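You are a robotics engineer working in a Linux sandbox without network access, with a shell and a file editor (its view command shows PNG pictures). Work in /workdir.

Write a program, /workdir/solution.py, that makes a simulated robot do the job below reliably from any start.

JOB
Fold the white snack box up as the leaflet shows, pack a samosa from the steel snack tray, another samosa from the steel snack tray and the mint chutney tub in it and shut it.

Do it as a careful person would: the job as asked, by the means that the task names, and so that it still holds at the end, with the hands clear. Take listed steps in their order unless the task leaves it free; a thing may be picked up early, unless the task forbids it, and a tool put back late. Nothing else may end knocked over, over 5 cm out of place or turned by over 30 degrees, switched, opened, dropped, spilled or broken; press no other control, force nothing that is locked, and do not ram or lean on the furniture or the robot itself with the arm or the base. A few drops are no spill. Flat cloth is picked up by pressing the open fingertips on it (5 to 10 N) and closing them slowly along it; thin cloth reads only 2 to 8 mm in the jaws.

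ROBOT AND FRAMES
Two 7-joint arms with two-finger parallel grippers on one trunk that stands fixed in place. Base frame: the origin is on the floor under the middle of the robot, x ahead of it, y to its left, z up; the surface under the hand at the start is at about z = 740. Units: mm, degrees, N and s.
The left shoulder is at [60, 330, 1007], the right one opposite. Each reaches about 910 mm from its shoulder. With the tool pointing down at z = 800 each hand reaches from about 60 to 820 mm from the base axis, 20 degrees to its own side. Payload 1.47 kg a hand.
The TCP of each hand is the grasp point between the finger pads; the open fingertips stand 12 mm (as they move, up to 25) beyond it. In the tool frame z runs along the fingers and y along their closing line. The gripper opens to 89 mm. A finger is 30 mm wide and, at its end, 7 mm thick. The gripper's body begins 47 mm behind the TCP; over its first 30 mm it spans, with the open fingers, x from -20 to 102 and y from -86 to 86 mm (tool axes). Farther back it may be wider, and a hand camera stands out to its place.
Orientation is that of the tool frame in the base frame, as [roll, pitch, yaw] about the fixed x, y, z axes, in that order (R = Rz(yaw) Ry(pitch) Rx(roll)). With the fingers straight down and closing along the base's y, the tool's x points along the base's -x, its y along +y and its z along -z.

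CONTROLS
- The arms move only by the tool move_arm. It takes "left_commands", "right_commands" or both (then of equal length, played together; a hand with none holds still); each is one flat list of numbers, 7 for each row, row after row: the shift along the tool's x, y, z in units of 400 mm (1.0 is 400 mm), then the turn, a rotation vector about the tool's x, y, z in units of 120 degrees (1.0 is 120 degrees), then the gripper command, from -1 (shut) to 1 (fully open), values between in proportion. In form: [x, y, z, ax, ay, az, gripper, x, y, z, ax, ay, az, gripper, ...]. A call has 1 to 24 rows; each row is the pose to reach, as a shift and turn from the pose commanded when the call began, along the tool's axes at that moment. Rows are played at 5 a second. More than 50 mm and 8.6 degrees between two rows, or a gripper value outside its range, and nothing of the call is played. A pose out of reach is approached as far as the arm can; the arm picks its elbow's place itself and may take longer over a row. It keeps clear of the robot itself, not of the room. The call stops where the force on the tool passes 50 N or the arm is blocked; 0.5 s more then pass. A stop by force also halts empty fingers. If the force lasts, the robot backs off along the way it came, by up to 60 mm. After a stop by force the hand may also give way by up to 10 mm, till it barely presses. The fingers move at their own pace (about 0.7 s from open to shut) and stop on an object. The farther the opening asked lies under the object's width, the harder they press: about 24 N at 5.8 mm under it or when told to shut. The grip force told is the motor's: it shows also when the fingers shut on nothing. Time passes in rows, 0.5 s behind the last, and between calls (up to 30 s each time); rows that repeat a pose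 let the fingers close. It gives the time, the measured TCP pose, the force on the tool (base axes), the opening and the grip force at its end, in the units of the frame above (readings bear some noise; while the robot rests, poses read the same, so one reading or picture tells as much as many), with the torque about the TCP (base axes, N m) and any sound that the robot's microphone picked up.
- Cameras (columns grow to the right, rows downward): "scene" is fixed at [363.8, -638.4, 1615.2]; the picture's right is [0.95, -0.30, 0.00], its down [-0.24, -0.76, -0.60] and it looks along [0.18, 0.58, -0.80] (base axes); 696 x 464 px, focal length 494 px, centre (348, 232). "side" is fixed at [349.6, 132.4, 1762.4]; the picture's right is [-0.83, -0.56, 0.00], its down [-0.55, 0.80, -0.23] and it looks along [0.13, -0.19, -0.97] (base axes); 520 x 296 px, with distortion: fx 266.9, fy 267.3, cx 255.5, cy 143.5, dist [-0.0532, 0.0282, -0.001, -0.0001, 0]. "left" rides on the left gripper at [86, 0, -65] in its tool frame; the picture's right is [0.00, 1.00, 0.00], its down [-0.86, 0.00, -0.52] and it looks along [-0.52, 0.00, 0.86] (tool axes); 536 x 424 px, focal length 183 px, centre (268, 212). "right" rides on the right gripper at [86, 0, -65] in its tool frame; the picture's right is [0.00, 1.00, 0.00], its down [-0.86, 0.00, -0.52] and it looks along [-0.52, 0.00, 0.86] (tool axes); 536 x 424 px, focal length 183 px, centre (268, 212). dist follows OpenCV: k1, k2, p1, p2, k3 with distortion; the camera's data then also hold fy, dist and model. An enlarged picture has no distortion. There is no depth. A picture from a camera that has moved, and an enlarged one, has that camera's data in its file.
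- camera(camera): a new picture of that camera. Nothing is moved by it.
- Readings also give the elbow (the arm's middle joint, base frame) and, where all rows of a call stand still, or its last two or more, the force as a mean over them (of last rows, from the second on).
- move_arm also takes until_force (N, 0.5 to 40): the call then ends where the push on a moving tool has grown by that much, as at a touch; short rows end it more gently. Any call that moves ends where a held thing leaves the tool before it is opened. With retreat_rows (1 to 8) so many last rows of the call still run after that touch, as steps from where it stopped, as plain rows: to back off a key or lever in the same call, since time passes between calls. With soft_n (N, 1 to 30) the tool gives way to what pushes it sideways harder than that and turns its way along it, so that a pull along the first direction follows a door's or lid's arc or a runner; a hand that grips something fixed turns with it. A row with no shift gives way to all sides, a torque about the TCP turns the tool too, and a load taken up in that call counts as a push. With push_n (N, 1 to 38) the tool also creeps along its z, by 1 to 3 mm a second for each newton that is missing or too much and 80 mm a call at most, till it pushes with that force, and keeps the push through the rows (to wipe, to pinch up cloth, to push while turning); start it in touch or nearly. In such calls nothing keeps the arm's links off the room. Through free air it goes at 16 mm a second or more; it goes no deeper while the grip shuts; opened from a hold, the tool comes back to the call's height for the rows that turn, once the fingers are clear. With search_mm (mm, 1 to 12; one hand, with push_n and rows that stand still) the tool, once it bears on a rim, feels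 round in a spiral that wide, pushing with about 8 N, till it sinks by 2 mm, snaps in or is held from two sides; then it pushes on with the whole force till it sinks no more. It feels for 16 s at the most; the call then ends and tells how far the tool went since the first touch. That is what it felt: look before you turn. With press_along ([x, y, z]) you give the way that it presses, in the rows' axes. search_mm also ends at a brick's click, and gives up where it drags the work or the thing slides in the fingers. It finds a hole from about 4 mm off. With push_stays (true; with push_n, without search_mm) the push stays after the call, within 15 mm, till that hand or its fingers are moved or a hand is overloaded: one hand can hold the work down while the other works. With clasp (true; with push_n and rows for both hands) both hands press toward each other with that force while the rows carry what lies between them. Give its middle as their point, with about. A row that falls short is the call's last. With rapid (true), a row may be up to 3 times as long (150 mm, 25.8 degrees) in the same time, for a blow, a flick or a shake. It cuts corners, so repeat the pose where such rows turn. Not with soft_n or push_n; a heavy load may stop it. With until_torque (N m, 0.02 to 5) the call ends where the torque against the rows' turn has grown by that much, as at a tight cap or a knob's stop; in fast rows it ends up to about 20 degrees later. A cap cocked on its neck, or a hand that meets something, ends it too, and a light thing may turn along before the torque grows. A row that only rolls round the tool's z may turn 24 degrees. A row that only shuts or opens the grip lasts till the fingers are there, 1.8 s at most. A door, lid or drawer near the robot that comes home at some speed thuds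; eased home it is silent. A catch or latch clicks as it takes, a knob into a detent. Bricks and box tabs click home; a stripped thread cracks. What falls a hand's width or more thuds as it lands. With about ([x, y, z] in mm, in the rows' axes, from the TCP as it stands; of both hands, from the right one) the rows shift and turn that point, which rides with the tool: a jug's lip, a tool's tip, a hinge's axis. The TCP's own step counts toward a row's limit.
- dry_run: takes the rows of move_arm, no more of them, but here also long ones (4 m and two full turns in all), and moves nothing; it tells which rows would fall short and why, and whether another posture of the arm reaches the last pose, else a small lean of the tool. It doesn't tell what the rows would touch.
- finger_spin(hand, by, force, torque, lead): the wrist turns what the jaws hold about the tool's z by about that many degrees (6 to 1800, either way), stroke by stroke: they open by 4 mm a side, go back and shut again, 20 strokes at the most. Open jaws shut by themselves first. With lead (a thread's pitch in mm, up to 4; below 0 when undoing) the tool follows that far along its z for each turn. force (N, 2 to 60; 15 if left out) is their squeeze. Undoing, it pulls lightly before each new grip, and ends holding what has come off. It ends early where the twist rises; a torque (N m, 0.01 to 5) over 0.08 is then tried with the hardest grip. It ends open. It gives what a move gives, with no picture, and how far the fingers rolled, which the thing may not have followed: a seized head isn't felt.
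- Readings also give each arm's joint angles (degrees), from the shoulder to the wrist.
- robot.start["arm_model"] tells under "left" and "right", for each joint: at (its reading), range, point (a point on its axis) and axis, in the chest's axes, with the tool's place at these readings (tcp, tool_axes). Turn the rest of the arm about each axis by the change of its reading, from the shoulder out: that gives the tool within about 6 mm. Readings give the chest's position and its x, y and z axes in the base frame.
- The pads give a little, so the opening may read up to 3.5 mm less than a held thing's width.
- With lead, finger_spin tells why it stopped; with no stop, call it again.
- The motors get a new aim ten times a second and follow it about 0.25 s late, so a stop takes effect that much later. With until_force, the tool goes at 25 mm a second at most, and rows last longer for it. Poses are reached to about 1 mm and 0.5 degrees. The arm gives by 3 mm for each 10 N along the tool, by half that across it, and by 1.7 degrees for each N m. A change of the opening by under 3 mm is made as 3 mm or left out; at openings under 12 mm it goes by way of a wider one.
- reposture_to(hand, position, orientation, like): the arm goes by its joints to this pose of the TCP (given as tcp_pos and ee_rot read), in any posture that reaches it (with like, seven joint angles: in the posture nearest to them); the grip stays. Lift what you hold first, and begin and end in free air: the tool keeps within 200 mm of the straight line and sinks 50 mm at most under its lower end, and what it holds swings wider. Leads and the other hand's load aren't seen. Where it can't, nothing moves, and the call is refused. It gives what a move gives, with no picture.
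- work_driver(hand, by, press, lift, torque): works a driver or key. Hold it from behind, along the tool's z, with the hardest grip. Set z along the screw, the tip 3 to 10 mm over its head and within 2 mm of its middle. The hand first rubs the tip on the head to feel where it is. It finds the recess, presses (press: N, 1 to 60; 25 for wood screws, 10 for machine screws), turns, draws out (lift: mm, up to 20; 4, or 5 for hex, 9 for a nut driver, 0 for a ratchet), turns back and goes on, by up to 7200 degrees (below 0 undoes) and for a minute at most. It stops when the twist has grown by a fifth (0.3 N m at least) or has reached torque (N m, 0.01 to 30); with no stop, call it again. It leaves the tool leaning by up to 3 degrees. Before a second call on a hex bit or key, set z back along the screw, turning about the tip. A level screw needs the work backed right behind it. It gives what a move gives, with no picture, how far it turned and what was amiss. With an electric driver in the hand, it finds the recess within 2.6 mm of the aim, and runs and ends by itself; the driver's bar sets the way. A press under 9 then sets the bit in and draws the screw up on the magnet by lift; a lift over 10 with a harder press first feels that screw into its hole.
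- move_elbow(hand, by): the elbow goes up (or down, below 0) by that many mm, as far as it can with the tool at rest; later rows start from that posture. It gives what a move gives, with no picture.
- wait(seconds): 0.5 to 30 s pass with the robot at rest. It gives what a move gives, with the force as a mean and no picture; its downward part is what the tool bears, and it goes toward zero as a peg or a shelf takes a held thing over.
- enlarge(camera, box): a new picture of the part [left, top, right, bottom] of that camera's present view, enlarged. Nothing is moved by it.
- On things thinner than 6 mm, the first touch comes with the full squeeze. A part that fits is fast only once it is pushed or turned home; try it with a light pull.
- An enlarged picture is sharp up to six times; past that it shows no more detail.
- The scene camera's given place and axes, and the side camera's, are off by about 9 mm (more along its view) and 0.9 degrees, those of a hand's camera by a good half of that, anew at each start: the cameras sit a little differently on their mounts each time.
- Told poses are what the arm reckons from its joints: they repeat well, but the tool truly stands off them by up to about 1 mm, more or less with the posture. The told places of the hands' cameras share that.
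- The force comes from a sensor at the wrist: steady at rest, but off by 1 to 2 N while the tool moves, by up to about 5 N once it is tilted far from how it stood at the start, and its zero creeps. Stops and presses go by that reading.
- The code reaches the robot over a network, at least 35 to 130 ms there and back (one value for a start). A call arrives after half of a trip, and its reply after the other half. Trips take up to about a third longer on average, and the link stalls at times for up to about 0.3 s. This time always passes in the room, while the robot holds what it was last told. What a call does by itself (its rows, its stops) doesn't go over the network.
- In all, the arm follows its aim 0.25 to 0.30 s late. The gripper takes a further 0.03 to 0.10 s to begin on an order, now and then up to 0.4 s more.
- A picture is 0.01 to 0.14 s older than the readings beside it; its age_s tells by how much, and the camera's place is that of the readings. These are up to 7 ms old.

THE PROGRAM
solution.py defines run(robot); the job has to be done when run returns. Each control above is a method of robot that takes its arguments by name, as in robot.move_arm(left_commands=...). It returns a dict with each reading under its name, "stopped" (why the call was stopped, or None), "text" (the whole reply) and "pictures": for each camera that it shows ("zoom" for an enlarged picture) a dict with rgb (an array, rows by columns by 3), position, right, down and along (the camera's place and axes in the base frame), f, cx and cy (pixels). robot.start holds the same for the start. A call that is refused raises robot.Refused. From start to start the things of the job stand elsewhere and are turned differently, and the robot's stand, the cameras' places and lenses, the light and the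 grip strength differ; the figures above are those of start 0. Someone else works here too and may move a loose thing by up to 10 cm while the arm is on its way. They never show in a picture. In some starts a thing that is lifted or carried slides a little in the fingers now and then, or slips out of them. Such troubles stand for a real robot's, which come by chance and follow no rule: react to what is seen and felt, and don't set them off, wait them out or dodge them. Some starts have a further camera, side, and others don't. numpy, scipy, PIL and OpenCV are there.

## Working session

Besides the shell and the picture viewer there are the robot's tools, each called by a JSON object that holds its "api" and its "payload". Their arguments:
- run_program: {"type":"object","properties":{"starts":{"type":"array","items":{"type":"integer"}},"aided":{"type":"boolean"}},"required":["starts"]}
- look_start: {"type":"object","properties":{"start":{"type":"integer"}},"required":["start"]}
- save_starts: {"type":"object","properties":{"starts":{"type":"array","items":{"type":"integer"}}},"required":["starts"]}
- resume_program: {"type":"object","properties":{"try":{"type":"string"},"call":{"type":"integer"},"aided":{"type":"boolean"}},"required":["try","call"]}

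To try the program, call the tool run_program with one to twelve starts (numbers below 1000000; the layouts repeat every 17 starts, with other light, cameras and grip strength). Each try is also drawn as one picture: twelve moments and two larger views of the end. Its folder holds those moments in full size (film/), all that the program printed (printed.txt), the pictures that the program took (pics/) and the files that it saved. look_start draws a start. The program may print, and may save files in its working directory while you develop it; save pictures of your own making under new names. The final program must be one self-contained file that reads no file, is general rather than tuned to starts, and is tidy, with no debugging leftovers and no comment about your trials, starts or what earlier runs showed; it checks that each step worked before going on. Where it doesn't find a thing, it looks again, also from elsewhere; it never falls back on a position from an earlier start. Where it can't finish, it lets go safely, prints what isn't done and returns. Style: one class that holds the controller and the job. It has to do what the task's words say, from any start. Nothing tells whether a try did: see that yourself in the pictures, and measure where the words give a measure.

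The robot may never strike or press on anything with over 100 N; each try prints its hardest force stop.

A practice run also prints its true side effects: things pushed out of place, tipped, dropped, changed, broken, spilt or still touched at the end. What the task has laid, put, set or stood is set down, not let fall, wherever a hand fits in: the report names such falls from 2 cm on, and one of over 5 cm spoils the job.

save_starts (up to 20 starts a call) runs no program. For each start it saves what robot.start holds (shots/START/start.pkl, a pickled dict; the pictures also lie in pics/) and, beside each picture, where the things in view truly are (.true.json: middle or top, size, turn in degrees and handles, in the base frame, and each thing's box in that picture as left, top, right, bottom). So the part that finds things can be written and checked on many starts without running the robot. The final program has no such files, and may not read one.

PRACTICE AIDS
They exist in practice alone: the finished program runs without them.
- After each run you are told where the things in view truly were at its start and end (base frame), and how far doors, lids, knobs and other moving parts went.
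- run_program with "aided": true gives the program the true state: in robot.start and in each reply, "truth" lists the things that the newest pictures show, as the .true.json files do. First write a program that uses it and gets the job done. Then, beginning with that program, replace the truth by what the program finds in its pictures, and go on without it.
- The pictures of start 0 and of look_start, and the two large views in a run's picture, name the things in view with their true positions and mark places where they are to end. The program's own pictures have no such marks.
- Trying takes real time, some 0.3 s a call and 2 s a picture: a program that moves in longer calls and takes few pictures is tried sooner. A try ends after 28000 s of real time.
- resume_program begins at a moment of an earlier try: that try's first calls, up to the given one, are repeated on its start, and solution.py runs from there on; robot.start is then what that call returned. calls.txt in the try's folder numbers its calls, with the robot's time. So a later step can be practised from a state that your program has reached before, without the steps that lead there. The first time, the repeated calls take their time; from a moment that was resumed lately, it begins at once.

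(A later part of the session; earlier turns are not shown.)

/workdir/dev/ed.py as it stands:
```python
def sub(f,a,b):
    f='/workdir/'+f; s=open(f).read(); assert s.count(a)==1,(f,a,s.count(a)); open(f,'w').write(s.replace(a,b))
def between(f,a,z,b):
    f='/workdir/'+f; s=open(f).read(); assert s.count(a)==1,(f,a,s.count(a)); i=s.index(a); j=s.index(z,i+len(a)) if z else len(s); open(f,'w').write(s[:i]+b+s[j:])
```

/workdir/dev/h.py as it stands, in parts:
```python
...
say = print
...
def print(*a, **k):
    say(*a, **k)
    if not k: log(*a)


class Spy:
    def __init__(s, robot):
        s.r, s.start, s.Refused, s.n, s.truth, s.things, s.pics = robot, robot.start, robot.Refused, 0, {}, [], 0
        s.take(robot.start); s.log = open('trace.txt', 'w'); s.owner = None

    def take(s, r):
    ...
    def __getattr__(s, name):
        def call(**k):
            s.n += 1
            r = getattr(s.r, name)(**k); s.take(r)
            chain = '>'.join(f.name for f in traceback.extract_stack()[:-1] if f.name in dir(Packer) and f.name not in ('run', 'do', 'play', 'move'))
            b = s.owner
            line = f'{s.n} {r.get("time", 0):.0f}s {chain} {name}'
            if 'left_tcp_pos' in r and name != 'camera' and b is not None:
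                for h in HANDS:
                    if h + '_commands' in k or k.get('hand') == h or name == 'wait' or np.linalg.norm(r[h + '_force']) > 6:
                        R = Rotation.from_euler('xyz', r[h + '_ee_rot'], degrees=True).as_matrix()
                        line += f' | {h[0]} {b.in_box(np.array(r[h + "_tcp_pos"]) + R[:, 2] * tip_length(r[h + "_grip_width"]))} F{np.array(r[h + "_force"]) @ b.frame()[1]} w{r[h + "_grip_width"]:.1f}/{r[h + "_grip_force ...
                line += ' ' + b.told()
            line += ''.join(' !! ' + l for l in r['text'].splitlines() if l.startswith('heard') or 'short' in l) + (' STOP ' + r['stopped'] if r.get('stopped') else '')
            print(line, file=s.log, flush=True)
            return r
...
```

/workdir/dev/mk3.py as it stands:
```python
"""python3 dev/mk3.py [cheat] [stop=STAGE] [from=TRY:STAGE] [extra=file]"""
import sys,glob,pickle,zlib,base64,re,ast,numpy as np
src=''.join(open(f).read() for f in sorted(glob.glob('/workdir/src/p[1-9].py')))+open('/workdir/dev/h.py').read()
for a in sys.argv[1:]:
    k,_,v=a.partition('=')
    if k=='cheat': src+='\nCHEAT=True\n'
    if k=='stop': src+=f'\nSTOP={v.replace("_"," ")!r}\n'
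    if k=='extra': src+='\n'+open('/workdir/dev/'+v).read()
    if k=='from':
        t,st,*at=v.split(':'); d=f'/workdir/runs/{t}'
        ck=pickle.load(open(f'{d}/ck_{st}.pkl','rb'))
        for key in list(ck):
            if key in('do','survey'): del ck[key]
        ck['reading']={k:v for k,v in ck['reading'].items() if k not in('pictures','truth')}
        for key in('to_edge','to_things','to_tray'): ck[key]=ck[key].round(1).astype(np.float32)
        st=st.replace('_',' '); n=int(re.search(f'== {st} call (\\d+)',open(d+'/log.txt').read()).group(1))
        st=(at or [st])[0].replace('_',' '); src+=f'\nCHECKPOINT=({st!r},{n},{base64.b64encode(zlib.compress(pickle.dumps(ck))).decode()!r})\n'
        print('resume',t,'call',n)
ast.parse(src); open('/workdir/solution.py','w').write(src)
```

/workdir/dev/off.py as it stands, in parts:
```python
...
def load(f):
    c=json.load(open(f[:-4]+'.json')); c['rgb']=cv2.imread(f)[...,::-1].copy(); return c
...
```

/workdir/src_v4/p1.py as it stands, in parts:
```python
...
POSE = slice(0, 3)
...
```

View /workdir/runs/100_start206/film.png

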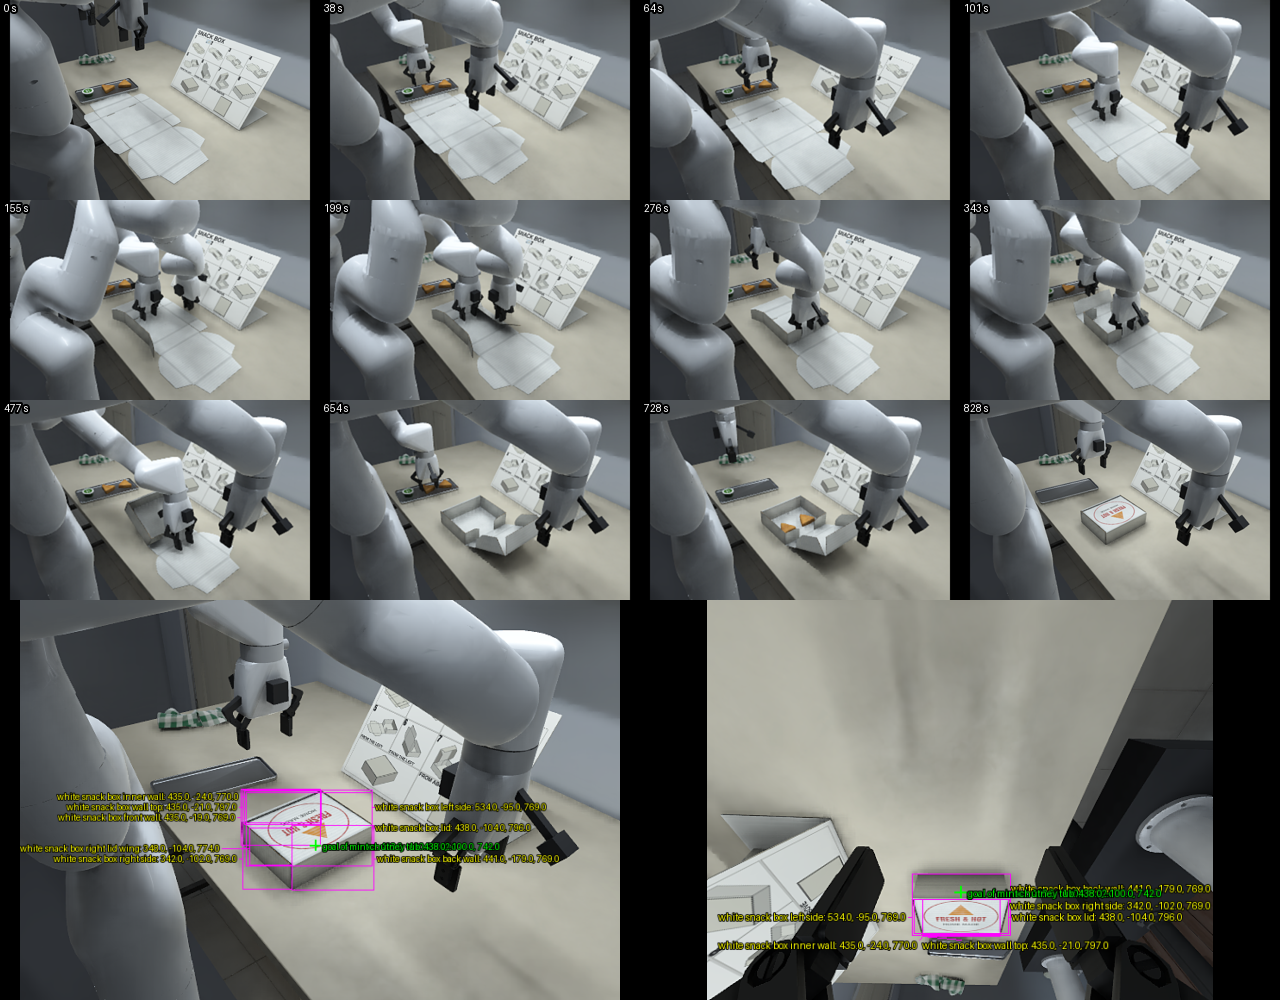

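View /workdir/runs/100_start205/film.png

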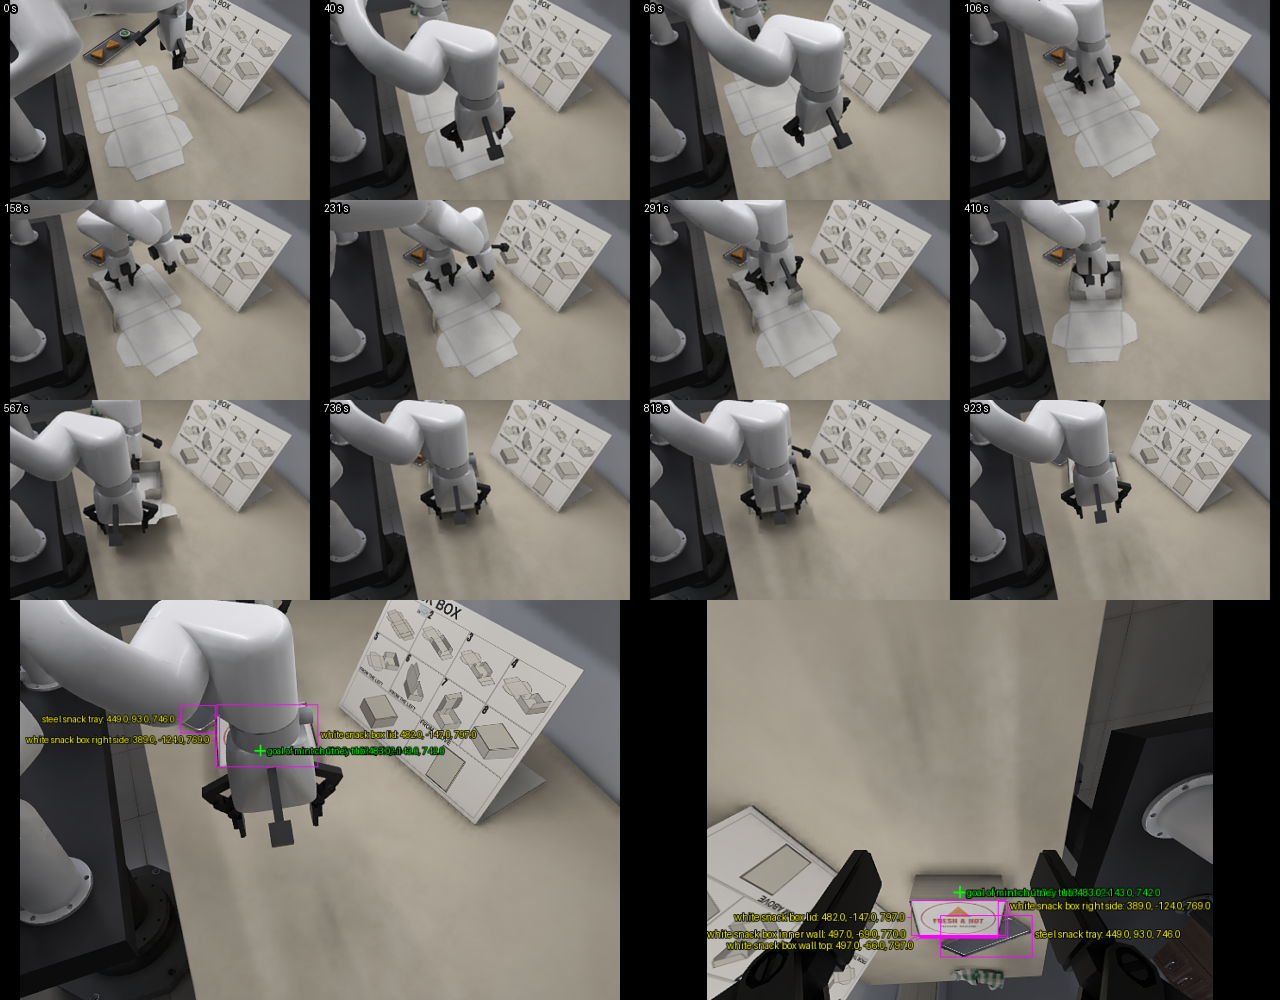

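```bash
cd /workdir && ls runs/100_start205/film runs/100_start206/pics | tr '\n' ' '; python3 dev/mk3.py stop=back_ears
```

```text
runs/100_start205/film: 00_0s.png 01_40s.png 02_66s.png 03_106s.png 04_158s.png 05_231s.png 06_291s.png 07_410s.png 08_567s.png 09_736s.png 10_818s.png 11_923s.png  runs/100_start206/pics: 000_left.json 000_left.png 000_right.json 000_right.png 000_scene.json 000_scene.png 000_side.json 000_side.png 009_left.json 009_left.png 010_right.json 010_right.png 012_left.json 012_left.png 013_right.json 013_right.png 016_left.json 016_left.png 017_right.json 017_right.png 020_left.json 020_left.png 021_right.json 021_right.png 039_right.json 039_right.png 043_left.json 043_left.png 056_left.json 056_left.png 064_right.json 064_right.png 084_right.json 084_right.png 086_right.json 086_right.png 121_right.json 121_right.png 123_right.json 123_right.png 133_right.json 133_right.png 135_right.json 135_right.png 144_right.json 144_right.png 150_right.json 150_right.png 157_left.json 157_left.png 166_left.json 166_left.png 168_left.json 168_left.png 177_left.json 177_left.png 180_left.json 180_left.png 199_left.json 199_left.png 226_left.json 226_left.png 232_right.json 232_right.png 247_left.json 247_left.png 250_left.json 250_left.png 257_right.json 257_right.png 259_right.json 259_right.png 275_right.json 275_right.png 277_right.json 277_right.png 295_right.json 295_right.png 297_right.json 297_right.png 313_right.json 313_right.png 322_left.json 322_left.png 325_left.json 325_left.png 328_left.json 328_left.png 330_left.json 330_left.png 332_left.json 332_left.png 360_left.json 360_left.png 365_left.json 365_left.png 367_left.json 367_left.png 369_left.json 369_left.png 378_left.json 378_left.png 382_left.json 382_left.png 385_left.json 385_left.png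 387_left.json 387_left.png 394_left.json 394_left.png 398_left.json 398_left.png 401_left.json 401_left.png 403_left.json 403_left.png 428_left.json 428_left.png 
```

{"api": "run_program", "payload": {"starts": [205], "aided": true}}

```text
start 205: the program ran to its end; ended at 213 s after 95 calls; force stops 0; side effects: snack box is still touched; picture: runs/101_start205/film.png
truly, at the start (base frame, mm): white snack box middle [440.0, -241.0, 741.0], turned 180.0 degrees; samosa middle [380.0, 48.0, 754.0], turned -49.0 degrees; white snack box inside top [440.0, -242.0, 742.0], turned 180.0 degrees; samosa middle [447.0, 98.0, 754.0], turned 1.0 degrees; mint chutney tub middle [524.0, 141.0, 756.0], turned -57.0 degrees; white snack box left back ear middle [563.0, -347.0, 741.0], turned to 0.0 degrees (shut 90.0, open 0.0); white snack box left side middle [564.0, -241.0, 741.0], turned to 0.0 degrees (shut 90.0, open 0.0); white snack box left lid wing middle [554.0, -456.0, 741.0], turned to 0.0 degrees (shut 90.0, open 0.0); white snack box back wall middle [439.0, -348.0, 741.0], turned to -0.0 degrees (shut 90.0, open 0.0); steel snack tray middle [449.0, 92.0, 746.0], turned -57.0 degrees; white snack box lid middle [439.0, -452.0, 741.0], turned to 0.0 degrees (shut 90.0, open 0.0); snack box leaflet middle [817.0, -241.0, 873.0], turned -77.0 degrees; white snack box left front ear middle [564.0, -134.0, 741.0], turned to -0.0 degrees (shut 90.0, open 0.0); white snack box inner wall middle [440.0, -72.0, 741.0], turned to -0.0 degrees (shut 90.0, open 0.0); white snack box lid flap middle [439.0, -552.0, 741.0], turned to -0.0 degrees (shut 90.0, open 0.0); white snack box wall top middle [440.0, -102.0, 741.0], turned to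 -0.0 degrees (shut 90.0, open 0.0)
truly, at the end (base frame, mm): white snack box middle [440.0, -244.0, 741.0], turned -172.0 degrees; samosa middle [380.0, 48.0, 754.0], turned -49.0 degrees; white snack box inside top [441.0, -245.0, 742.0], turned -172.0 degrees; samosa middle [447.0, 98.0, 754.0], turned 1.0 degrees; mint chutney tub middle [524.0, 141.0, 756.0], turned -57.0 degrees; white snack box front wall middle [425.0, -137.0, 741.0], turned to 0.0 degrees (shut 90.0, open 0.0); white snack box wall top middle [421.0, -107.0, 741.0], turned to 0.5 degrees (shut 90.0, open 0.0); white snack box left side middle [535.0, -230.0, 769.0], turned to 90.7 degrees (shut 90.0, open 0.0); white snack box right side middle [345.0, -258.0, 769.0], turned to 89.7 degrees (shut 90.0, open 0.0); white snack box inner wall middle [416.0, -78.0, 741.0], turned to -0.0 degrees (shut 90.0, open 0.0); white snack box left front ear middle [529.0, -125.0, 769.0], turned to -17.4 degrees (shut 90.0, open 0.0); white snack box right front ear middle [319.0, -157.0, 769.0], turned to -23.6 degrees (shut 90.0, open 0.0); white snack box back wall middle [456.0, -351.0, 741.0], turned to 0.0 degrees (shut 90.0, open 0.0); white snack box left back ear middle [559.0, -333.0, 769.0], turned to -17.4 degrees (shut 90.0, open 0.0); white snack box right back ear middle [349.0, -363.0, 769.0], turned to -23.6 degrees (shut 90.0, open 0.0); white snack box lid middle [471.0, -454.0, 741.0], turned to -0.1 degrees (shut 90.0, open 0.0)
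truly, parts that move: white snack box left back ear turns from 90 (shut) to 0 (open) degrees: 0 at the start, -39.5 to 0.1 on the way, -17.4 at the end; white snack box left side turns from 90 (shut) to 0 (open) degrees: 0 at the start, 0 to 152.9 on the way, 90.7 at the end; white snack box left lid wing turns from 90 (shut) to 0 (open) degrees: 0 at the start, 0 to 0.2 on the way, 0.1 at the end; white snack box back wall turns from 90 (shut) to 0 (open) degrees: -0 at the start, -0 to 0.1 on the way, 0 at the end; white snack box lid turns from 90 (shut) to 0 (open) degrees: 0 at the start, -0.1 to 0 on the way, -0.1 at the end; white snack box left front ear turns from 90 (shut) to 0 (open) degrees: -0 at the start, -39.6 to -0 on the way, -17.4 at the end; white snack box inner wall turns from 90 (shut) to 0 (open) degrees: -0 at the start, -0 to -0 on the way, -0 at the end; white snack box lid flap turns from 90 (shut) to 0 (open) degrees: -0 at the start, -0 to 0.2 on the way, 0.2 at the end
```

```bash
cd /workdir && cp dev/final_v2.py solution.py; cat runs/101_start205/log.txt | cut -c1-200; python3 - <<'E'
from PIL import Image
a=Image.open('/workdir/runs/100_start205/film/04_158s.png'); print(a.size)
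b=Image.open('/workdir/runs/100_start206/pics/398_left.png'); print(b.size)
W=Image.new('RGB',(a.width*3//2+b.width,max(a.height*3//2,b.height))); W.paste(a.resize((a.width*3//2,a.height*3//2),Image.LANCZOS),(0,0)); W.paste(b,(a.width*3//2,0)); W.save('/workdir/v/blk.png')
E
cat runs/100_start205/pics/088_right.json; ls runs/100_start205/pics/0[6-9]*.json; for f in runs/100_start205/pics/0[4-9]*.json; do echo $f; python3 -c "
import json,sys; d=json.load(open('$f')); print({k:v for k,v in d.items() if k in('position','right','time')})"; done
```

```text
== sides call 17 t 28 ||  @440,-241,180
  #21 41s 1.00 [-0.3  1.9 -0.2]
  move by [0. 0. 8.] [ 17.  17.   1.  -9.  84. -50. -50. -50. -18.  46.]
  #31 67s 0.99 [0.6 0.9 0.2]
  move by [0. 0. 4.] [ 17.  18.   2. -11.  85. -51. -51. -51. -17.  40.]
  #42 93s 1.00 [0.2 1.2 0.2]
  #48 108s 1.00 [ 0.9 -1.1  0.1] NS:0(+0) NBE:0(+0) NFE:0(+1)
  #63 147s 0.95 [-0.1 -0.9  0. ] NS:90(+0) NBE:-24(-1) NFE:-24(+1)
  #65 150s 0.97 [-0.3 -0.8  0.1] FS:0(+0) FBE:0(+0) FFE:0(+0)
  #95 213s 0.89 [ 1.2 -0.6  0.2] FS:91(-2) FBE:-17(-0) FFE:-17(+1)
== back ears call 95 t 213 || NS:90 NBE:-24 NFE:-24 FS:91 FBE:-17 FFE:-17 @440,-244,188
(640, 400)
(536, 424)
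{"position": [471.7, -425.7, 954.8], "right": [-0.9888, -0.149, 0.0002], "down": [-0.1276, 0.8474, 0.5154], "along": [-0.077, 0.5097, -0.857], "f": 183.4, "cx": 268.0, "cy": 212.0, "age_s": 0.043}runs/100_start205/pics/064_right.json
runs/100_start205/pics/086_right.json
runs/100_start205/pics/088_right.json
runs/100_start205/pics/099_left.json
runs/100_start205/pics/041_left.json
{'position': [415.4, -54.4, 955.0], 'right': [0.9911, 0.1331, 0.0038]}
runs/100_start205/pics/056_left.json
{'position': [410.3, -55.6, 954.6], 'right': [0.9915, 0.13, 0.002]}
runs/100_start205/pics/064_right.json
{'position': [464.8, -424.1, 954.6], 'right': [-0.99, -0.141, -0.0002]}
runs/100_start205/pics/086_right.json
{'position': [467.1, -427.3, 955.0], 'right': [-0.9901, -0.1401, 0.0006]}
runs/100_start205/pics/088_right.json
{'position': [471.7, -425.7, 954.8], 'right': [-0.9888, -0.149, 0.0002]}
runs/100_start205/pics/099_left.json
{'position': [415.9, -56.5, 954.9], 'right': [0.9911, 0.1333, -0.0042]}
```

View /workdir/v/blk.png

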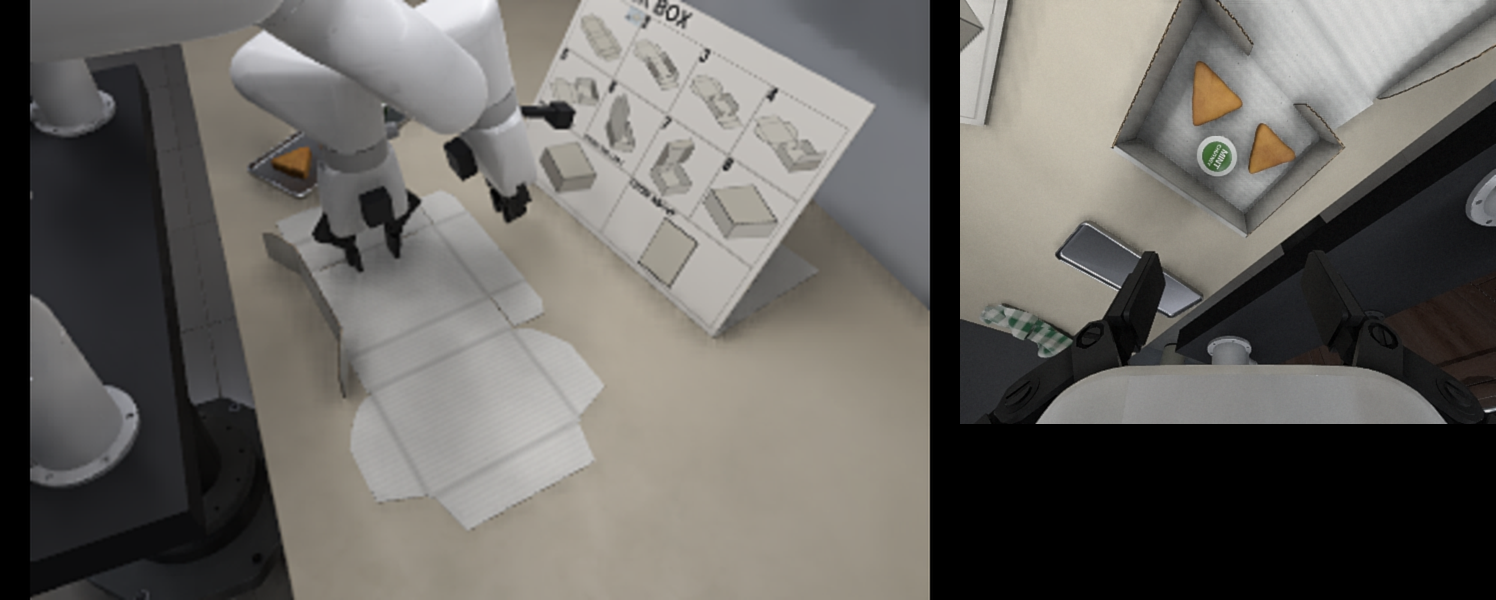

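```bash
cd /workdir && cat > solution.py <<'E'
def run(robot):
    print(robot.start['text'])
E
grep 'pry\|STOP\|!!' runs/101_start205/trace.txt | sed 's/||.*@[0-9,-]*//' | cut -c1-260
```

```text
49 113s fold>pry>travel move_arm | l [ -0.8 -57.4   1.6] F[ 0.5 -1.2 22.8] w48.9/6 j[-13. 145.] | r [171.    4.8   7.8] F[0.  0.  0.1] w15.6/0 j[-15.   8.] 
50 115s fold>pry move_arm | l [ -0.8 -57.4   1.6] F[ 0.5 -1.2 23.3] w48.9/6 j[-13. 145.] | r [172.2   4.3   3.4] F[-0.1  0.1  0.1] w15.6/0 j[-15.   8.]  STOP stopped in row 7 (right hand): the force on the tool changed by as much as was asked; the commanded po
51 117s fold>pry>press move_arm | l [ -0.8 -57.4   1.6] F[ 0.3 -0.8 23.1] w48.9/6 j[-13. 145.] | r [167.4   4.4   3.5] F[ 5.4 -1.2  2.7] w15.6/0 j[-15.   8.] 
52 121s fold>pry move_arm | l [ -1.7 -57.1   1.5] F[-0.1 -0.5 23.1] w48.4/6 j[-13. 145.] | r [165.2   5.6  15.7] F[ 6.1  0.8 -0.4] w15.6/0 j[-15.   8.] 
53 124s fold>pry move_arm | l [ -1.8 -57.    1.5] F[-0.5 -0.2 22.5] w48.4/6 j[-13. 145.] | r [160.1   5.3  29.3] F[7.8 0.6 1.6] w15.6/0 j[-14.   8.] 
54 125s fold>pry move_arm | l [ -1.9 -57.1   1.6] F[-0.3 -0.3 22.8] w48.9/6 j[-13. 145.] | r [168.9   5.7  23.9] F[-0.2  0.3  0. ] w15.6/0 j[-14.   9.] 
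55 126s fold>pry>settle move_arm | l [ -1.8 -57.1   1.5] F[-0.4 -0.7 22.5] w48.4/6 j[-13. 145.] | r [169.    5.6  12.8] F[0.2 0.6 0.1] w15.6/0 j[-14.   8.] 
66 156s fold>pry>travel move_arm | l [ -1.3 -57.2   1.4] F[-1.1 -0.9 23.5] w48.9/6 j[-13. 145.] | r [-172.1    4.1    7.9] F[0.1 0.4 0.2] w16.1/0 j[20. 19.] 
67 158s fold>pry move_arm | l [ -1.3 -57.2   1.4] F[-0.7 -0.8 23.5] w48.9/7 j[-13. 145.] | r [-171.2    3.9    3.5] F[0.2 0.1 0.1] w16.1/0 j[19. 20.]  STOP stopped in row 7 (right hand): the force on the tool changed by as much as was asked; the commanded pose
68 160s fold>pry>press move_arm | l [ -1.3 -57.1   1.4] F[-0.8 -0.9 23.7] w48.9/7 j[-13. 145.] | r [-166.2    4.6    4.4] F[-4.2  0.4  0.1] w16.1/1 j[19. 20.] 
69 164s fold>pry move_arm | l [ -0.5 -57.    1.4] F[-0.5 -0.9 24. ] w49.1/6 j[-13. 145.] | r [-162.8    5.1   19.4] F[-5.9  0.7 -0.1] w15.6/0 j[21. 18.] 
70 166s fold>pry move_arm | l [  0.  -57.1   1.7] F[-0.4 -0.4 23.8] w48.4/6 j[-13. 145.] | r [-154.1    5.2   30.7] F[0.2 0.2 0. ] w16.1/0 j[27. 20.] 
71 168s fold>pry move_arm | l [  0.  -57.1   1.7] F[-0.5 -0.4 24. ] w48.4/6 j[-13. 145.] | r [-172.7    4.8   32.7] F[0.4 0.2 0. ] w16.1/0 j[26. 19.] 
72 169s fold>pry>settle move_arm | l [  0.  -57.1   1.7] F[-0.5 -0.5 23.7] w48.4/6 j[-13. 145.] | r [-170.6    4.6    7.9] F[0.4 0.1 0.1] w16.1/0 j[24. 21.] 
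73 169s fold>pry>settle move_arm | l [  0.  -57.1   1.7] F[-0.6 -0.6 23.4] w48.4/6 j[-13. 145.] | r [-173.5    5.2    9.2] F[-0.1  0.1  0.2] w16.1/0 j[24. 22.] 
74 170s fold>pry move_arm | l [  0.  -57.1   1.7] F[-0.5 -0.4 23.9] w48.4/6 j[-13. 145.] | r [-171.5    5.4    7. ] F[0.3 0.4 0.1] w16.1/0 j[24. 22.] 
75 172s fold>pry move_arm | l [  0.  -57.1   1.7] F[-0.5 -0.3 23.8] w48.4/6 j[-13. 145.] | r [-171.6    5.1    3.5] F[0.  0.2 0.3] w16.1/0 j[23. 22.]  STOP stopped in row 6 (right hand): the force on the tool changed by as much as was asked; the commanded pose
76 174s fold>pry>press move_arm | l [  0.1 -57.1   1.6] F[-0.6 -0.4 23.9] w48.4/6 j[-13. 145.] | r [-165.5    5.1    5.7] F[-5.7 -0.1  0.5] w16.1/0 j[23. 23.] 
77 178s fold>pry move_arm | l [  0.4 -57.1   1.6] F[-0.5 -0.5 23.9] w48.4/6 j[-13. 145.] | r [-161.4    5.8   19.4] F[-4.9  1.   0. ] w16.1/0 j[25. 21.] 
78 180s fold>pry move_arm | l [  0.4 -57.1   1.6] F[-0.3 -0.7 23.9] w48.4/6 j[-13. 145.] | r [-154.7    5.6   31.6] F[-3.8  0.4  0.3] w16.1/0 j[28. 21.] 
79 181s fold>pry move_arm | l [  0.5 -57.1   1.6] F[-0.4 -0.5 23.7] w48.4/6 j[-13. 145.] | r [-168.9    4.6   24.3] F[0.1 0.1 0. ] w16.1/0 j[26. 21.] 
80 182s fold>pry>settle move_arm | l [  0.5 -57.1   1.6] F[-0.4 -0.7 23.9] w48.4/7 j[-13. 145.] | r [-168.6    5.2   10.7] F[0.1 0.2 0. ] w16.1/0 j[25. 22.] 
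81 183s fold>pry>settle move_arm | l [  0.5 -57.1   1.6] F[-0.4 -0.5 24. ] w48.4/7 j[-13. 145.] | r [-171.9    4.7   12.6] F[0.2 0.2 0.1] w16.1/0 j[25. 23.] 
```

{"api": "resume_program", "payload": {"try": "100_start205", "call": 68}}

```text
start 205: the program ran to its end; ended at 158 s after 0 calls; force stops 0; side effects: snack box is still touched; picture: runs/102_start205/film.png
truly, at the start (base frame, mm): white snack box middle [440.0, -241.0, 741.0], turned 180.0 degrees; samosa middle [380.0, 48.0, 754.0], turned -49.0 degrees; white snack box inside top [440.0, -242.0, 742.0], turned 180.0 degrees; samosa middle [447.0, 98.0, 754.0], turned 1.0 degrees; mint chutney tub middle [524.0, 141.0, 756.0], turned -57.0 degrees; white snack box left back ear middle [563.0, -347.0, 741.0], turned to 0.0 degrees (shut 90.0, open 0.0); white snack box left side middle [564.0, -241.0, 741.0], turned to 0.0 degrees (shut 90.0, open 0.0); white snack box left lid wing middle [554.0, -456.0, 741.0], turned to 0.0 degrees (shut 90.0, open 0.0); white snack box back wall middle [439.0, -348.0, 741.0], turned to -0.0 degrees (shut 90.0, open 0.0); steel snack tray middle [449.0, 92.0, 746.0], turned -57.0 degrees; white snack box lid middle [439.0, -452.0, 741.0], turned to 0.0 degrees (shut 90.0, open 0.0); snack box leaflet middle [817.0, -241.0, 873.0], turned -77.0 degrees; white snack box left front ear middle [564.0, -134.0, 741.0], turned to -0.0 degrees (shut 90.0, open 0.0); white snack box inner wall middle [440.0, -72.0, 741.0], turned to -0.0 degrees (shut 90.0, open 0.0); white snack box lid flap middle [439.0, -552.0, 741.0], turned to -0.0 degrees (shut 90.0, open 0.0); white snack box wall top middle [440.0, -102.0, 741.0], turned to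 -0.0 degrees (shut 90.0, open 0.0)
truly, at the end (base frame, mm): white snack box middle [443.0, -242.0, 741.0], turned -171.0 degrees; samosa middle [380.0, 48.0, 754.0], turned -49.0 degrees; white snack box inside top [443.0, -243.0, 742.0], turned -171.0 degrees; samosa middle [447.0, 98.0, 754.0], turned 1.0 degrees; mint chutney tub middle [524.0, 141.0, 756.0], turned -57.0 degrees; white snack box front wall middle [426.0, -135.0, 741.0], turned to 0.0 degrees (shut 90.0, open 0.0); white snack box wall top middle [422.0, -105.0, 741.0], turned to 0.5 degrees (shut 90.0, open 0.0); white snack box left side middle [565.0, -223.0, 741.0], turned to 0.1 degrees (shut 90.0, open 0.0); white snack box right side middle [349.0, -256.0, 769.0], turned to 91.6 degrees (shut 90.0, open 0.0); white snack box inner wall middle [417.0, -76.0, 741.0], turned to -0.0 degrees (shut 90.0, open 0.0); white snack box right front ear middle [320.0, -156.0, 769.0], turned to -25.5 degrees (shut 90.0, open 0.0); white snack box left back ear middle [581.0, -328.0, 741.0], turned to 0.1 degrees (shut 90.0, open 0.0); white snack box left front ear middle [549.0, -118.0, 741.0], turned to 0.1 degrees (shut 90.0, open 0.0); white snack box back wall middle [459.0, -348.0, 741.0], turned to 0.0 degrees (shut 90.0, open 0.0); white snack box right back ear middle [352.0, -361.0, 769.0], turned to -25.5 degrees (shut 90.0, open 0.0); snack box leaflet middle [817.0, -241.0, 873.0], turned -77.0 degrees
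truly, parts that move: white snack box left back ear turns from 90 (shut) to 0 (open) degrees: 0 at the start, 0 to 0.1 on the way, 0.1 at the end; white snack box left side turns from 90 (shut) to 0 (open) degrees: 0 at the start, 0 to 0.1 on the way, 0.1 at the end; white snack box left lid wing turns from 90 (shut) to 0 (open) degrees: 0 at the start, 0 to 0.2 on the way, 0.2 at the end; white snack box back wall turns from 90 (shut) to 0 (open) degrees: -0 at the start, -0 to 0.1 on the way, 0 at the end; white snack box lid turns from 90 (shut) to 0 (open) degrees: 0 at the start, -0.1 to 0 on the way, -0.1 at the end; white snack box left front ear turns from 90 (shut) to 0 (open) degrees: -0 at the start, -0 to 0.1 on the way, 0.1 at the end; white snack box inner wall turns from 90 (shut) to 0 (open) degrees: -0 at the start, -0 to -0 on the way, -0 at the end; white snack box lid flap turns from 90 (shut) to 0 (open) degrees: -0 at the start, -0 to 0.2 on the way, 0.2 at the end
time: 157.9
left_tcp_pos: [434.3, -186.1, 765.6]
left_ee_rot: [-179.9, 0.1, 98.0]
left_force: [-1.0, 0.9, 2.5]
left_torque: [0.06, -0.08, 0.01]
left_grip_width: 45.5
left_grip_force: 0.1
left_joint angles: [63.7, 47.2, -12.9, 83.0, 12.3, 51.1, 145.1]
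left_elbow: [180.9, 111.0, 1168.0]
right_tcp_pos: [608.8, -222.1, 818.2]
right_ee_rot: [-179.9, -11.8, 8.9]
right_force: [-0.3, 0.0, 0.2]
right_torque: [0.01, -0.04, -0.01]
right_grip_width: 16.1
right_grip_force: 0.0
right_joint angles: [-9.1, 23.2, 20.7, 118.4, -16.8, 28.8, 14.2]
right_elbow: [221.9, -337.0, 1257.1]
right joints allow a turn about the tool's z of: [0.0, -220.0]
the right wrist leant on something, up to 24 N
chest position: [-0.1, -0.1, 1007.0]
chest axes: [[1.0, 0.0, 0.0], [0.0, 1.0, 0.0], [0.0, 0.0, 1.0]]
stops so far: 1
stopped in row 17 (right hand): the arm was blocked; the commanded pose is now the measured one
```

```bash
cd /workdir && cp dev/final_v2.py solution.py; grep -rl "leant" runs dev src 2>/dev/null | head -20; grep -rh "leant" runs 2>/dev/null | cut -c1-200 | sort | uniq -c | sort -rn | head; cat dev/arm.json | head -c 2500
```

```text
runs/102_start205/printed.txt
      1 the right wrist leant on something, up to 24 N
{"left": {"at": [30.84, -21.34, -18.43, 128.63, -6.97, 71.78, -164.22], "range": [[-175.0, 175.0], [-116.0, 118.0], [-175.0, 175.0], [-3.0, 181.0], [-175.0, 175.0], [-95.0, 178.0], [-175.0, 175.0]], "point": [[60.0, 330.0, 0.0], [60.0, 330.0, 0.0], [-31.6, 384.7, 272.9], [16.8, 375.1, 291.0], [355.6, 289.2, 257.4], [355.6, 289.2, 257.4], [428.8, 268.5, 160.4]], "axis": [[0.0, 0.0, -1.0], [0.5126, 0.8586, 0.0], [0.3125, -0.1865, -0.9314], [0.2335, 0.9655, -0.115], [-0.9144, 0.2583, 0.3118], [0.272, 0.9623, 0.0004], [-0.001, -0.0001, 1.0]], "slides": [false, false, false, false, false, false, false], "tcp": [429.0, 268.5, 10.6], "tool_axes": [[-1.0, 0.0001, -0.001], [0.0001, 1.0, 0.0001], [0.001, 0.0001, -1.0]]}, "right": {"at": [-58.26, 36.19, 89.62, 106.86, -37.57, 76.3, -138.29], "range": [[-175.0, 175.0], [-116.0, 118.0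], [-175.0, 175.0], [-3.0, 181.0], [-175.0, 175.0], [-95.0, 178.0], [-175.0, 175.0]], "point": [[60.0, -330.0, 0.0], [60.0, -330.0, 0.0], [151.0, -477.1, 236.5], [195.8, -449.7, 236.3], [486.8, -254.4, 214.6], [486.8, -254.4, 214.6], [543.7, -204.2, 117.5]], "axis": [[0.0, 0.0, 1.0], [0.8504, 0.5261, 0.0], [0.3106, -0.5021, 0.8071], [-0.419, 0.6899, 0.5904], [0.7264, 0.6448, -0.2379], [-0.6643, 0.7475, -0.0024], [0.0008, -0.0025, -1.0]], "slides": [false, false, false, false, false, false, false], "tcp": [543.8, -204.6, -32.3], "tool_axes": [[-1.0, 0.0015, -0.0008], [0.0015, 1.0, -0.0025], [0.0008, -0.0025, -1.0]]}}
```

```bash
cd /workdir && python3 - <<'E'
from PIL import Image
import json
ims=[Image.open(f'/workdir/runs/100_start205/pics/{n}.png').convert('RGB') for n in ('000_scene','000_side','009_left','010_right')]
ims+= [Image.open('/workdir/runs/102_start205/film.png').convert('RGB').crop((0,600,1280,1000))]
W=Image.new('RGB',(1280,1330)); W.paste(ims[0],(0,0)); W.paste(ims[1],(710,0)); W.paste(ims[2],(0,480)); W.paste(ims[3],(560,480)); W.paste(ims[4],(0,920)); W.save('/workdir/v/blk.png')
for n in ('000_scene','000_side'): print(open(f'/workdir/runs/100_start205/pics/{n}.json').read())
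E
```

```text
{"position": [334.0, -884.7, 1430.4], "right": [0.9358, -0.3524, 0.0], "down": [-0.264, -0.701, -0.6625], "along": [0.2335, 0.62, -0.7491], "f": 567.4, "cx": 348.0, "cy": 232.0, "age_s": 0.111}
{"position": [398.0, -109.7, 1772.8], "right": [-0.9588, -0.2841, 0.0], "down": [-0.2831, 0.9553, -0.0851], "along": [0.0242, -0.0816, -0.9964], "f": 297.8, "cx": 255.5, "cy": 143.5, "fy": 298.2, "dist": [-0.0532, 0.0282, -0.001, -0.0001, 0], "model": "radial", "age_s": 0.061}
```

View /workdir/v/blk.png

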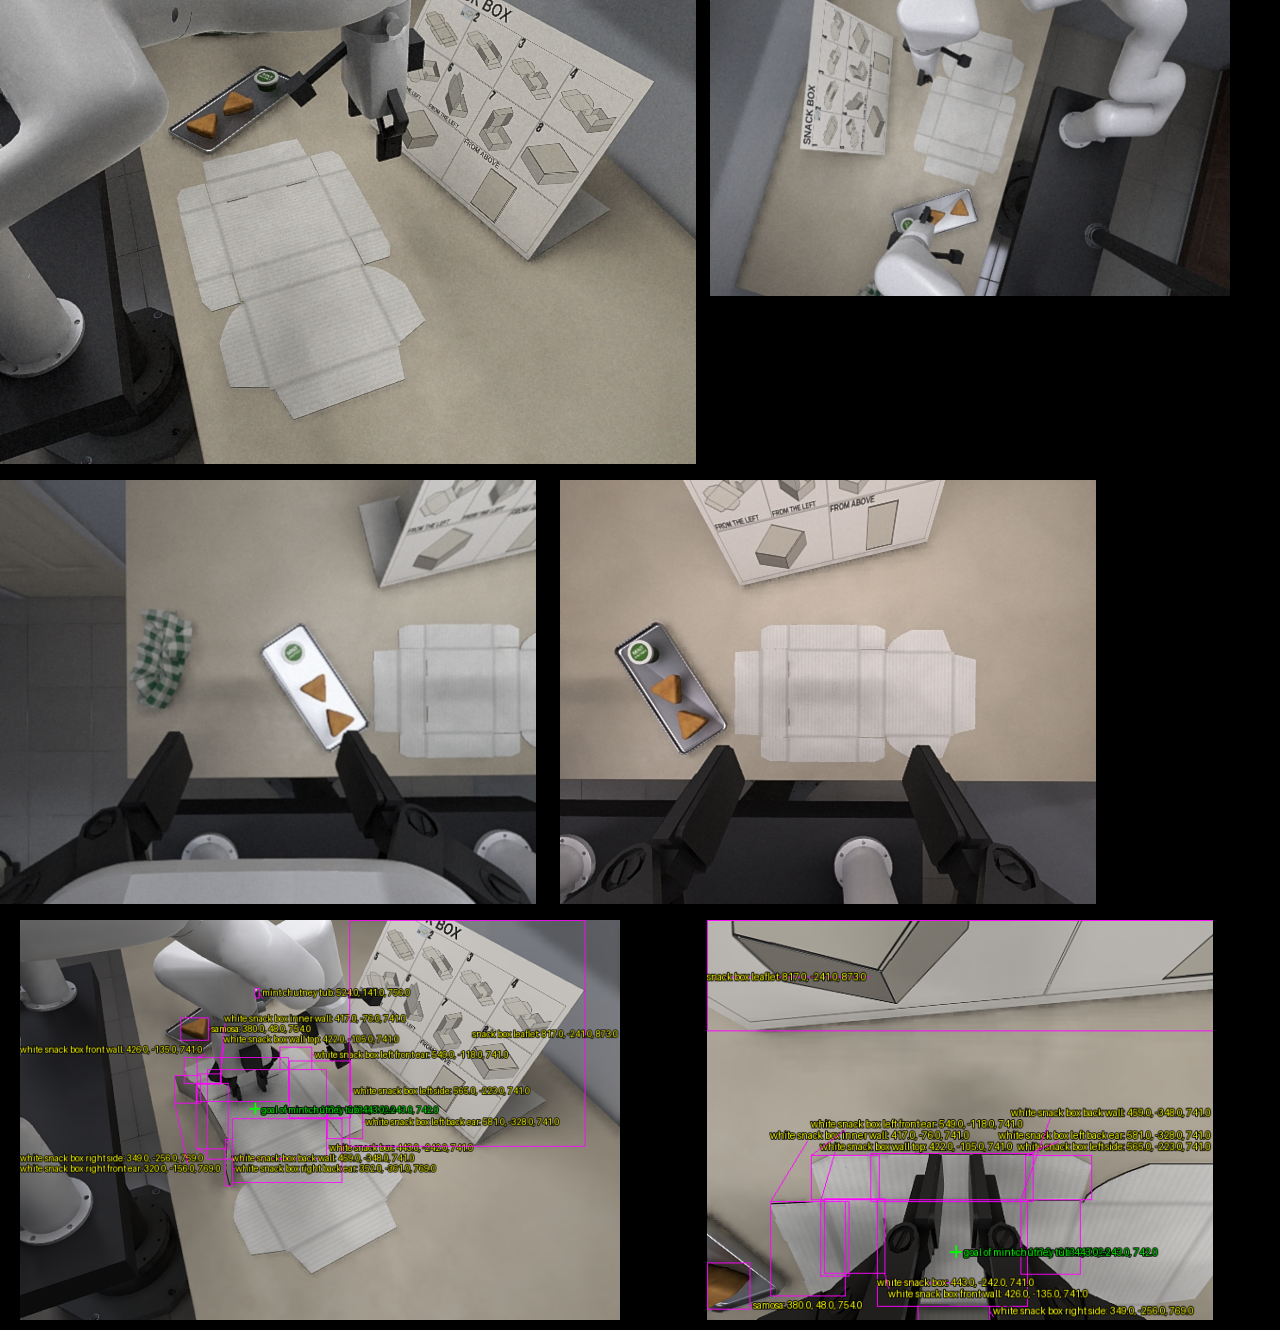

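```bash
cd /workdir && cat > dev/fk.py <<'E'
import json,numpy as np
from scipy.spatial.transform import Rotation as R
M=json.load(open('/workdir/dev/arm.json'))
def fk(h,q):
    m=M[h]; P=np.array(m['point']+[m['tcp']],float); A=np.array(m['axis'],float); T=np.array(m['tool_axes'],float)
    for i in range(7):
        r=R.from_rotvec(A[i]/np.linalg.norm(A[i])*np.radians(q[i]-m['at'][i]))
        P[i+1:]=P[i]+r.apply(P[i+1:]-P[i]); A[i+1:]=r.apply(A[i+1:]) if i<6 else A[i+1:]; T=r.apply(T)
    return P+(0,0,1007),A,T
if __name__=='__main__':
    np.set_printoptions(precision=2,suppress=True)
    for h,q in (('left',[63.7,47.2,-12.9,83.0,12.3,51.1,145.1]),('right',[-9.1,23.2,20.7,118.4,-16.8,28.8,14.2])):
        P,A,T=fk(h,q); print(h); print(np.hstack([P[:7].round(),A])); print(P[7].round())
E
python3 dev/fk.py
```

```text
left
[[  60.    330.   1007.      0.      0.     -1.  ]
 [  60.    330.   1007.      0.9     0.44    0.  ]
 [ 155.    137.   1206.     -0.33    0.66   -0.68]
 [ 181.    111.   1168.      0.81    0.57    0.16]
 [ 383.   -130.   1013.     -0.53    0.57    0.63]
 [ 383.   -130.   1013.      0.73    0.68   -0.  ]
 [ 434.   -186.    916.      0.      0.      1.  ]]
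[ 434. -187.  766.]
right
[[  60.   -330.   1007.      0.      0.      1.  ]
 [  60.   -330.   1007.      0.16    0.99    0.  ]
 [ 174.   -348.   1276.      0.39   -0.06    0.92]
 [ 221.   -337.   1257.     -0.17    0.98    0.14]
 [ 491.   -259.   1045.      0.61    0.22   -0.76]
 [ 491.   -259.   1045.     -0.39    0.92   -0.05]
 [ 579.   -226.    966.      0.2     0.03   -0.98]]
[ 609. -221.  819.]
```

```bash
cd /workdir && python3 - <<'E'
import sys; sys.path.insert(0,'dev')
from ed import *
sub('dev/h.py',"""            line += ''.join(' !! ' + l for l in r['text'].splitlines() if l.startswith('heard') or 'short' in l) +""",
"""            odd = [l for l in r['text'].splitlines() if not re.match(r'time|left_|right_|chest|stops so far|(left|right) joints allow|stopped in|truth', l)] if name != 'camera' else []
            if 'left_tcp_pos' in r and b is not None:
                s.joints.append((s.n, chain, r['left_joint angles'], r['right_joint angles'], odd, b.state[POSE].copy(), r['left_grip_width'], r['right_grip_width']))
                pickle.dump(s.joints, open('joints.pkl', 'wb'))
            for l in odd:
                if 'leant' in l: say('LEAN', s.n, chain, l)
            line += ''.join(' !! ' + l[:200] for l in odd) +""")
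sub('dev/h.py',"s.owner = None\n","s.owner = None; s.joints = []\n")
E
python3 dev/mk3.py
```

```text
(no output)
```

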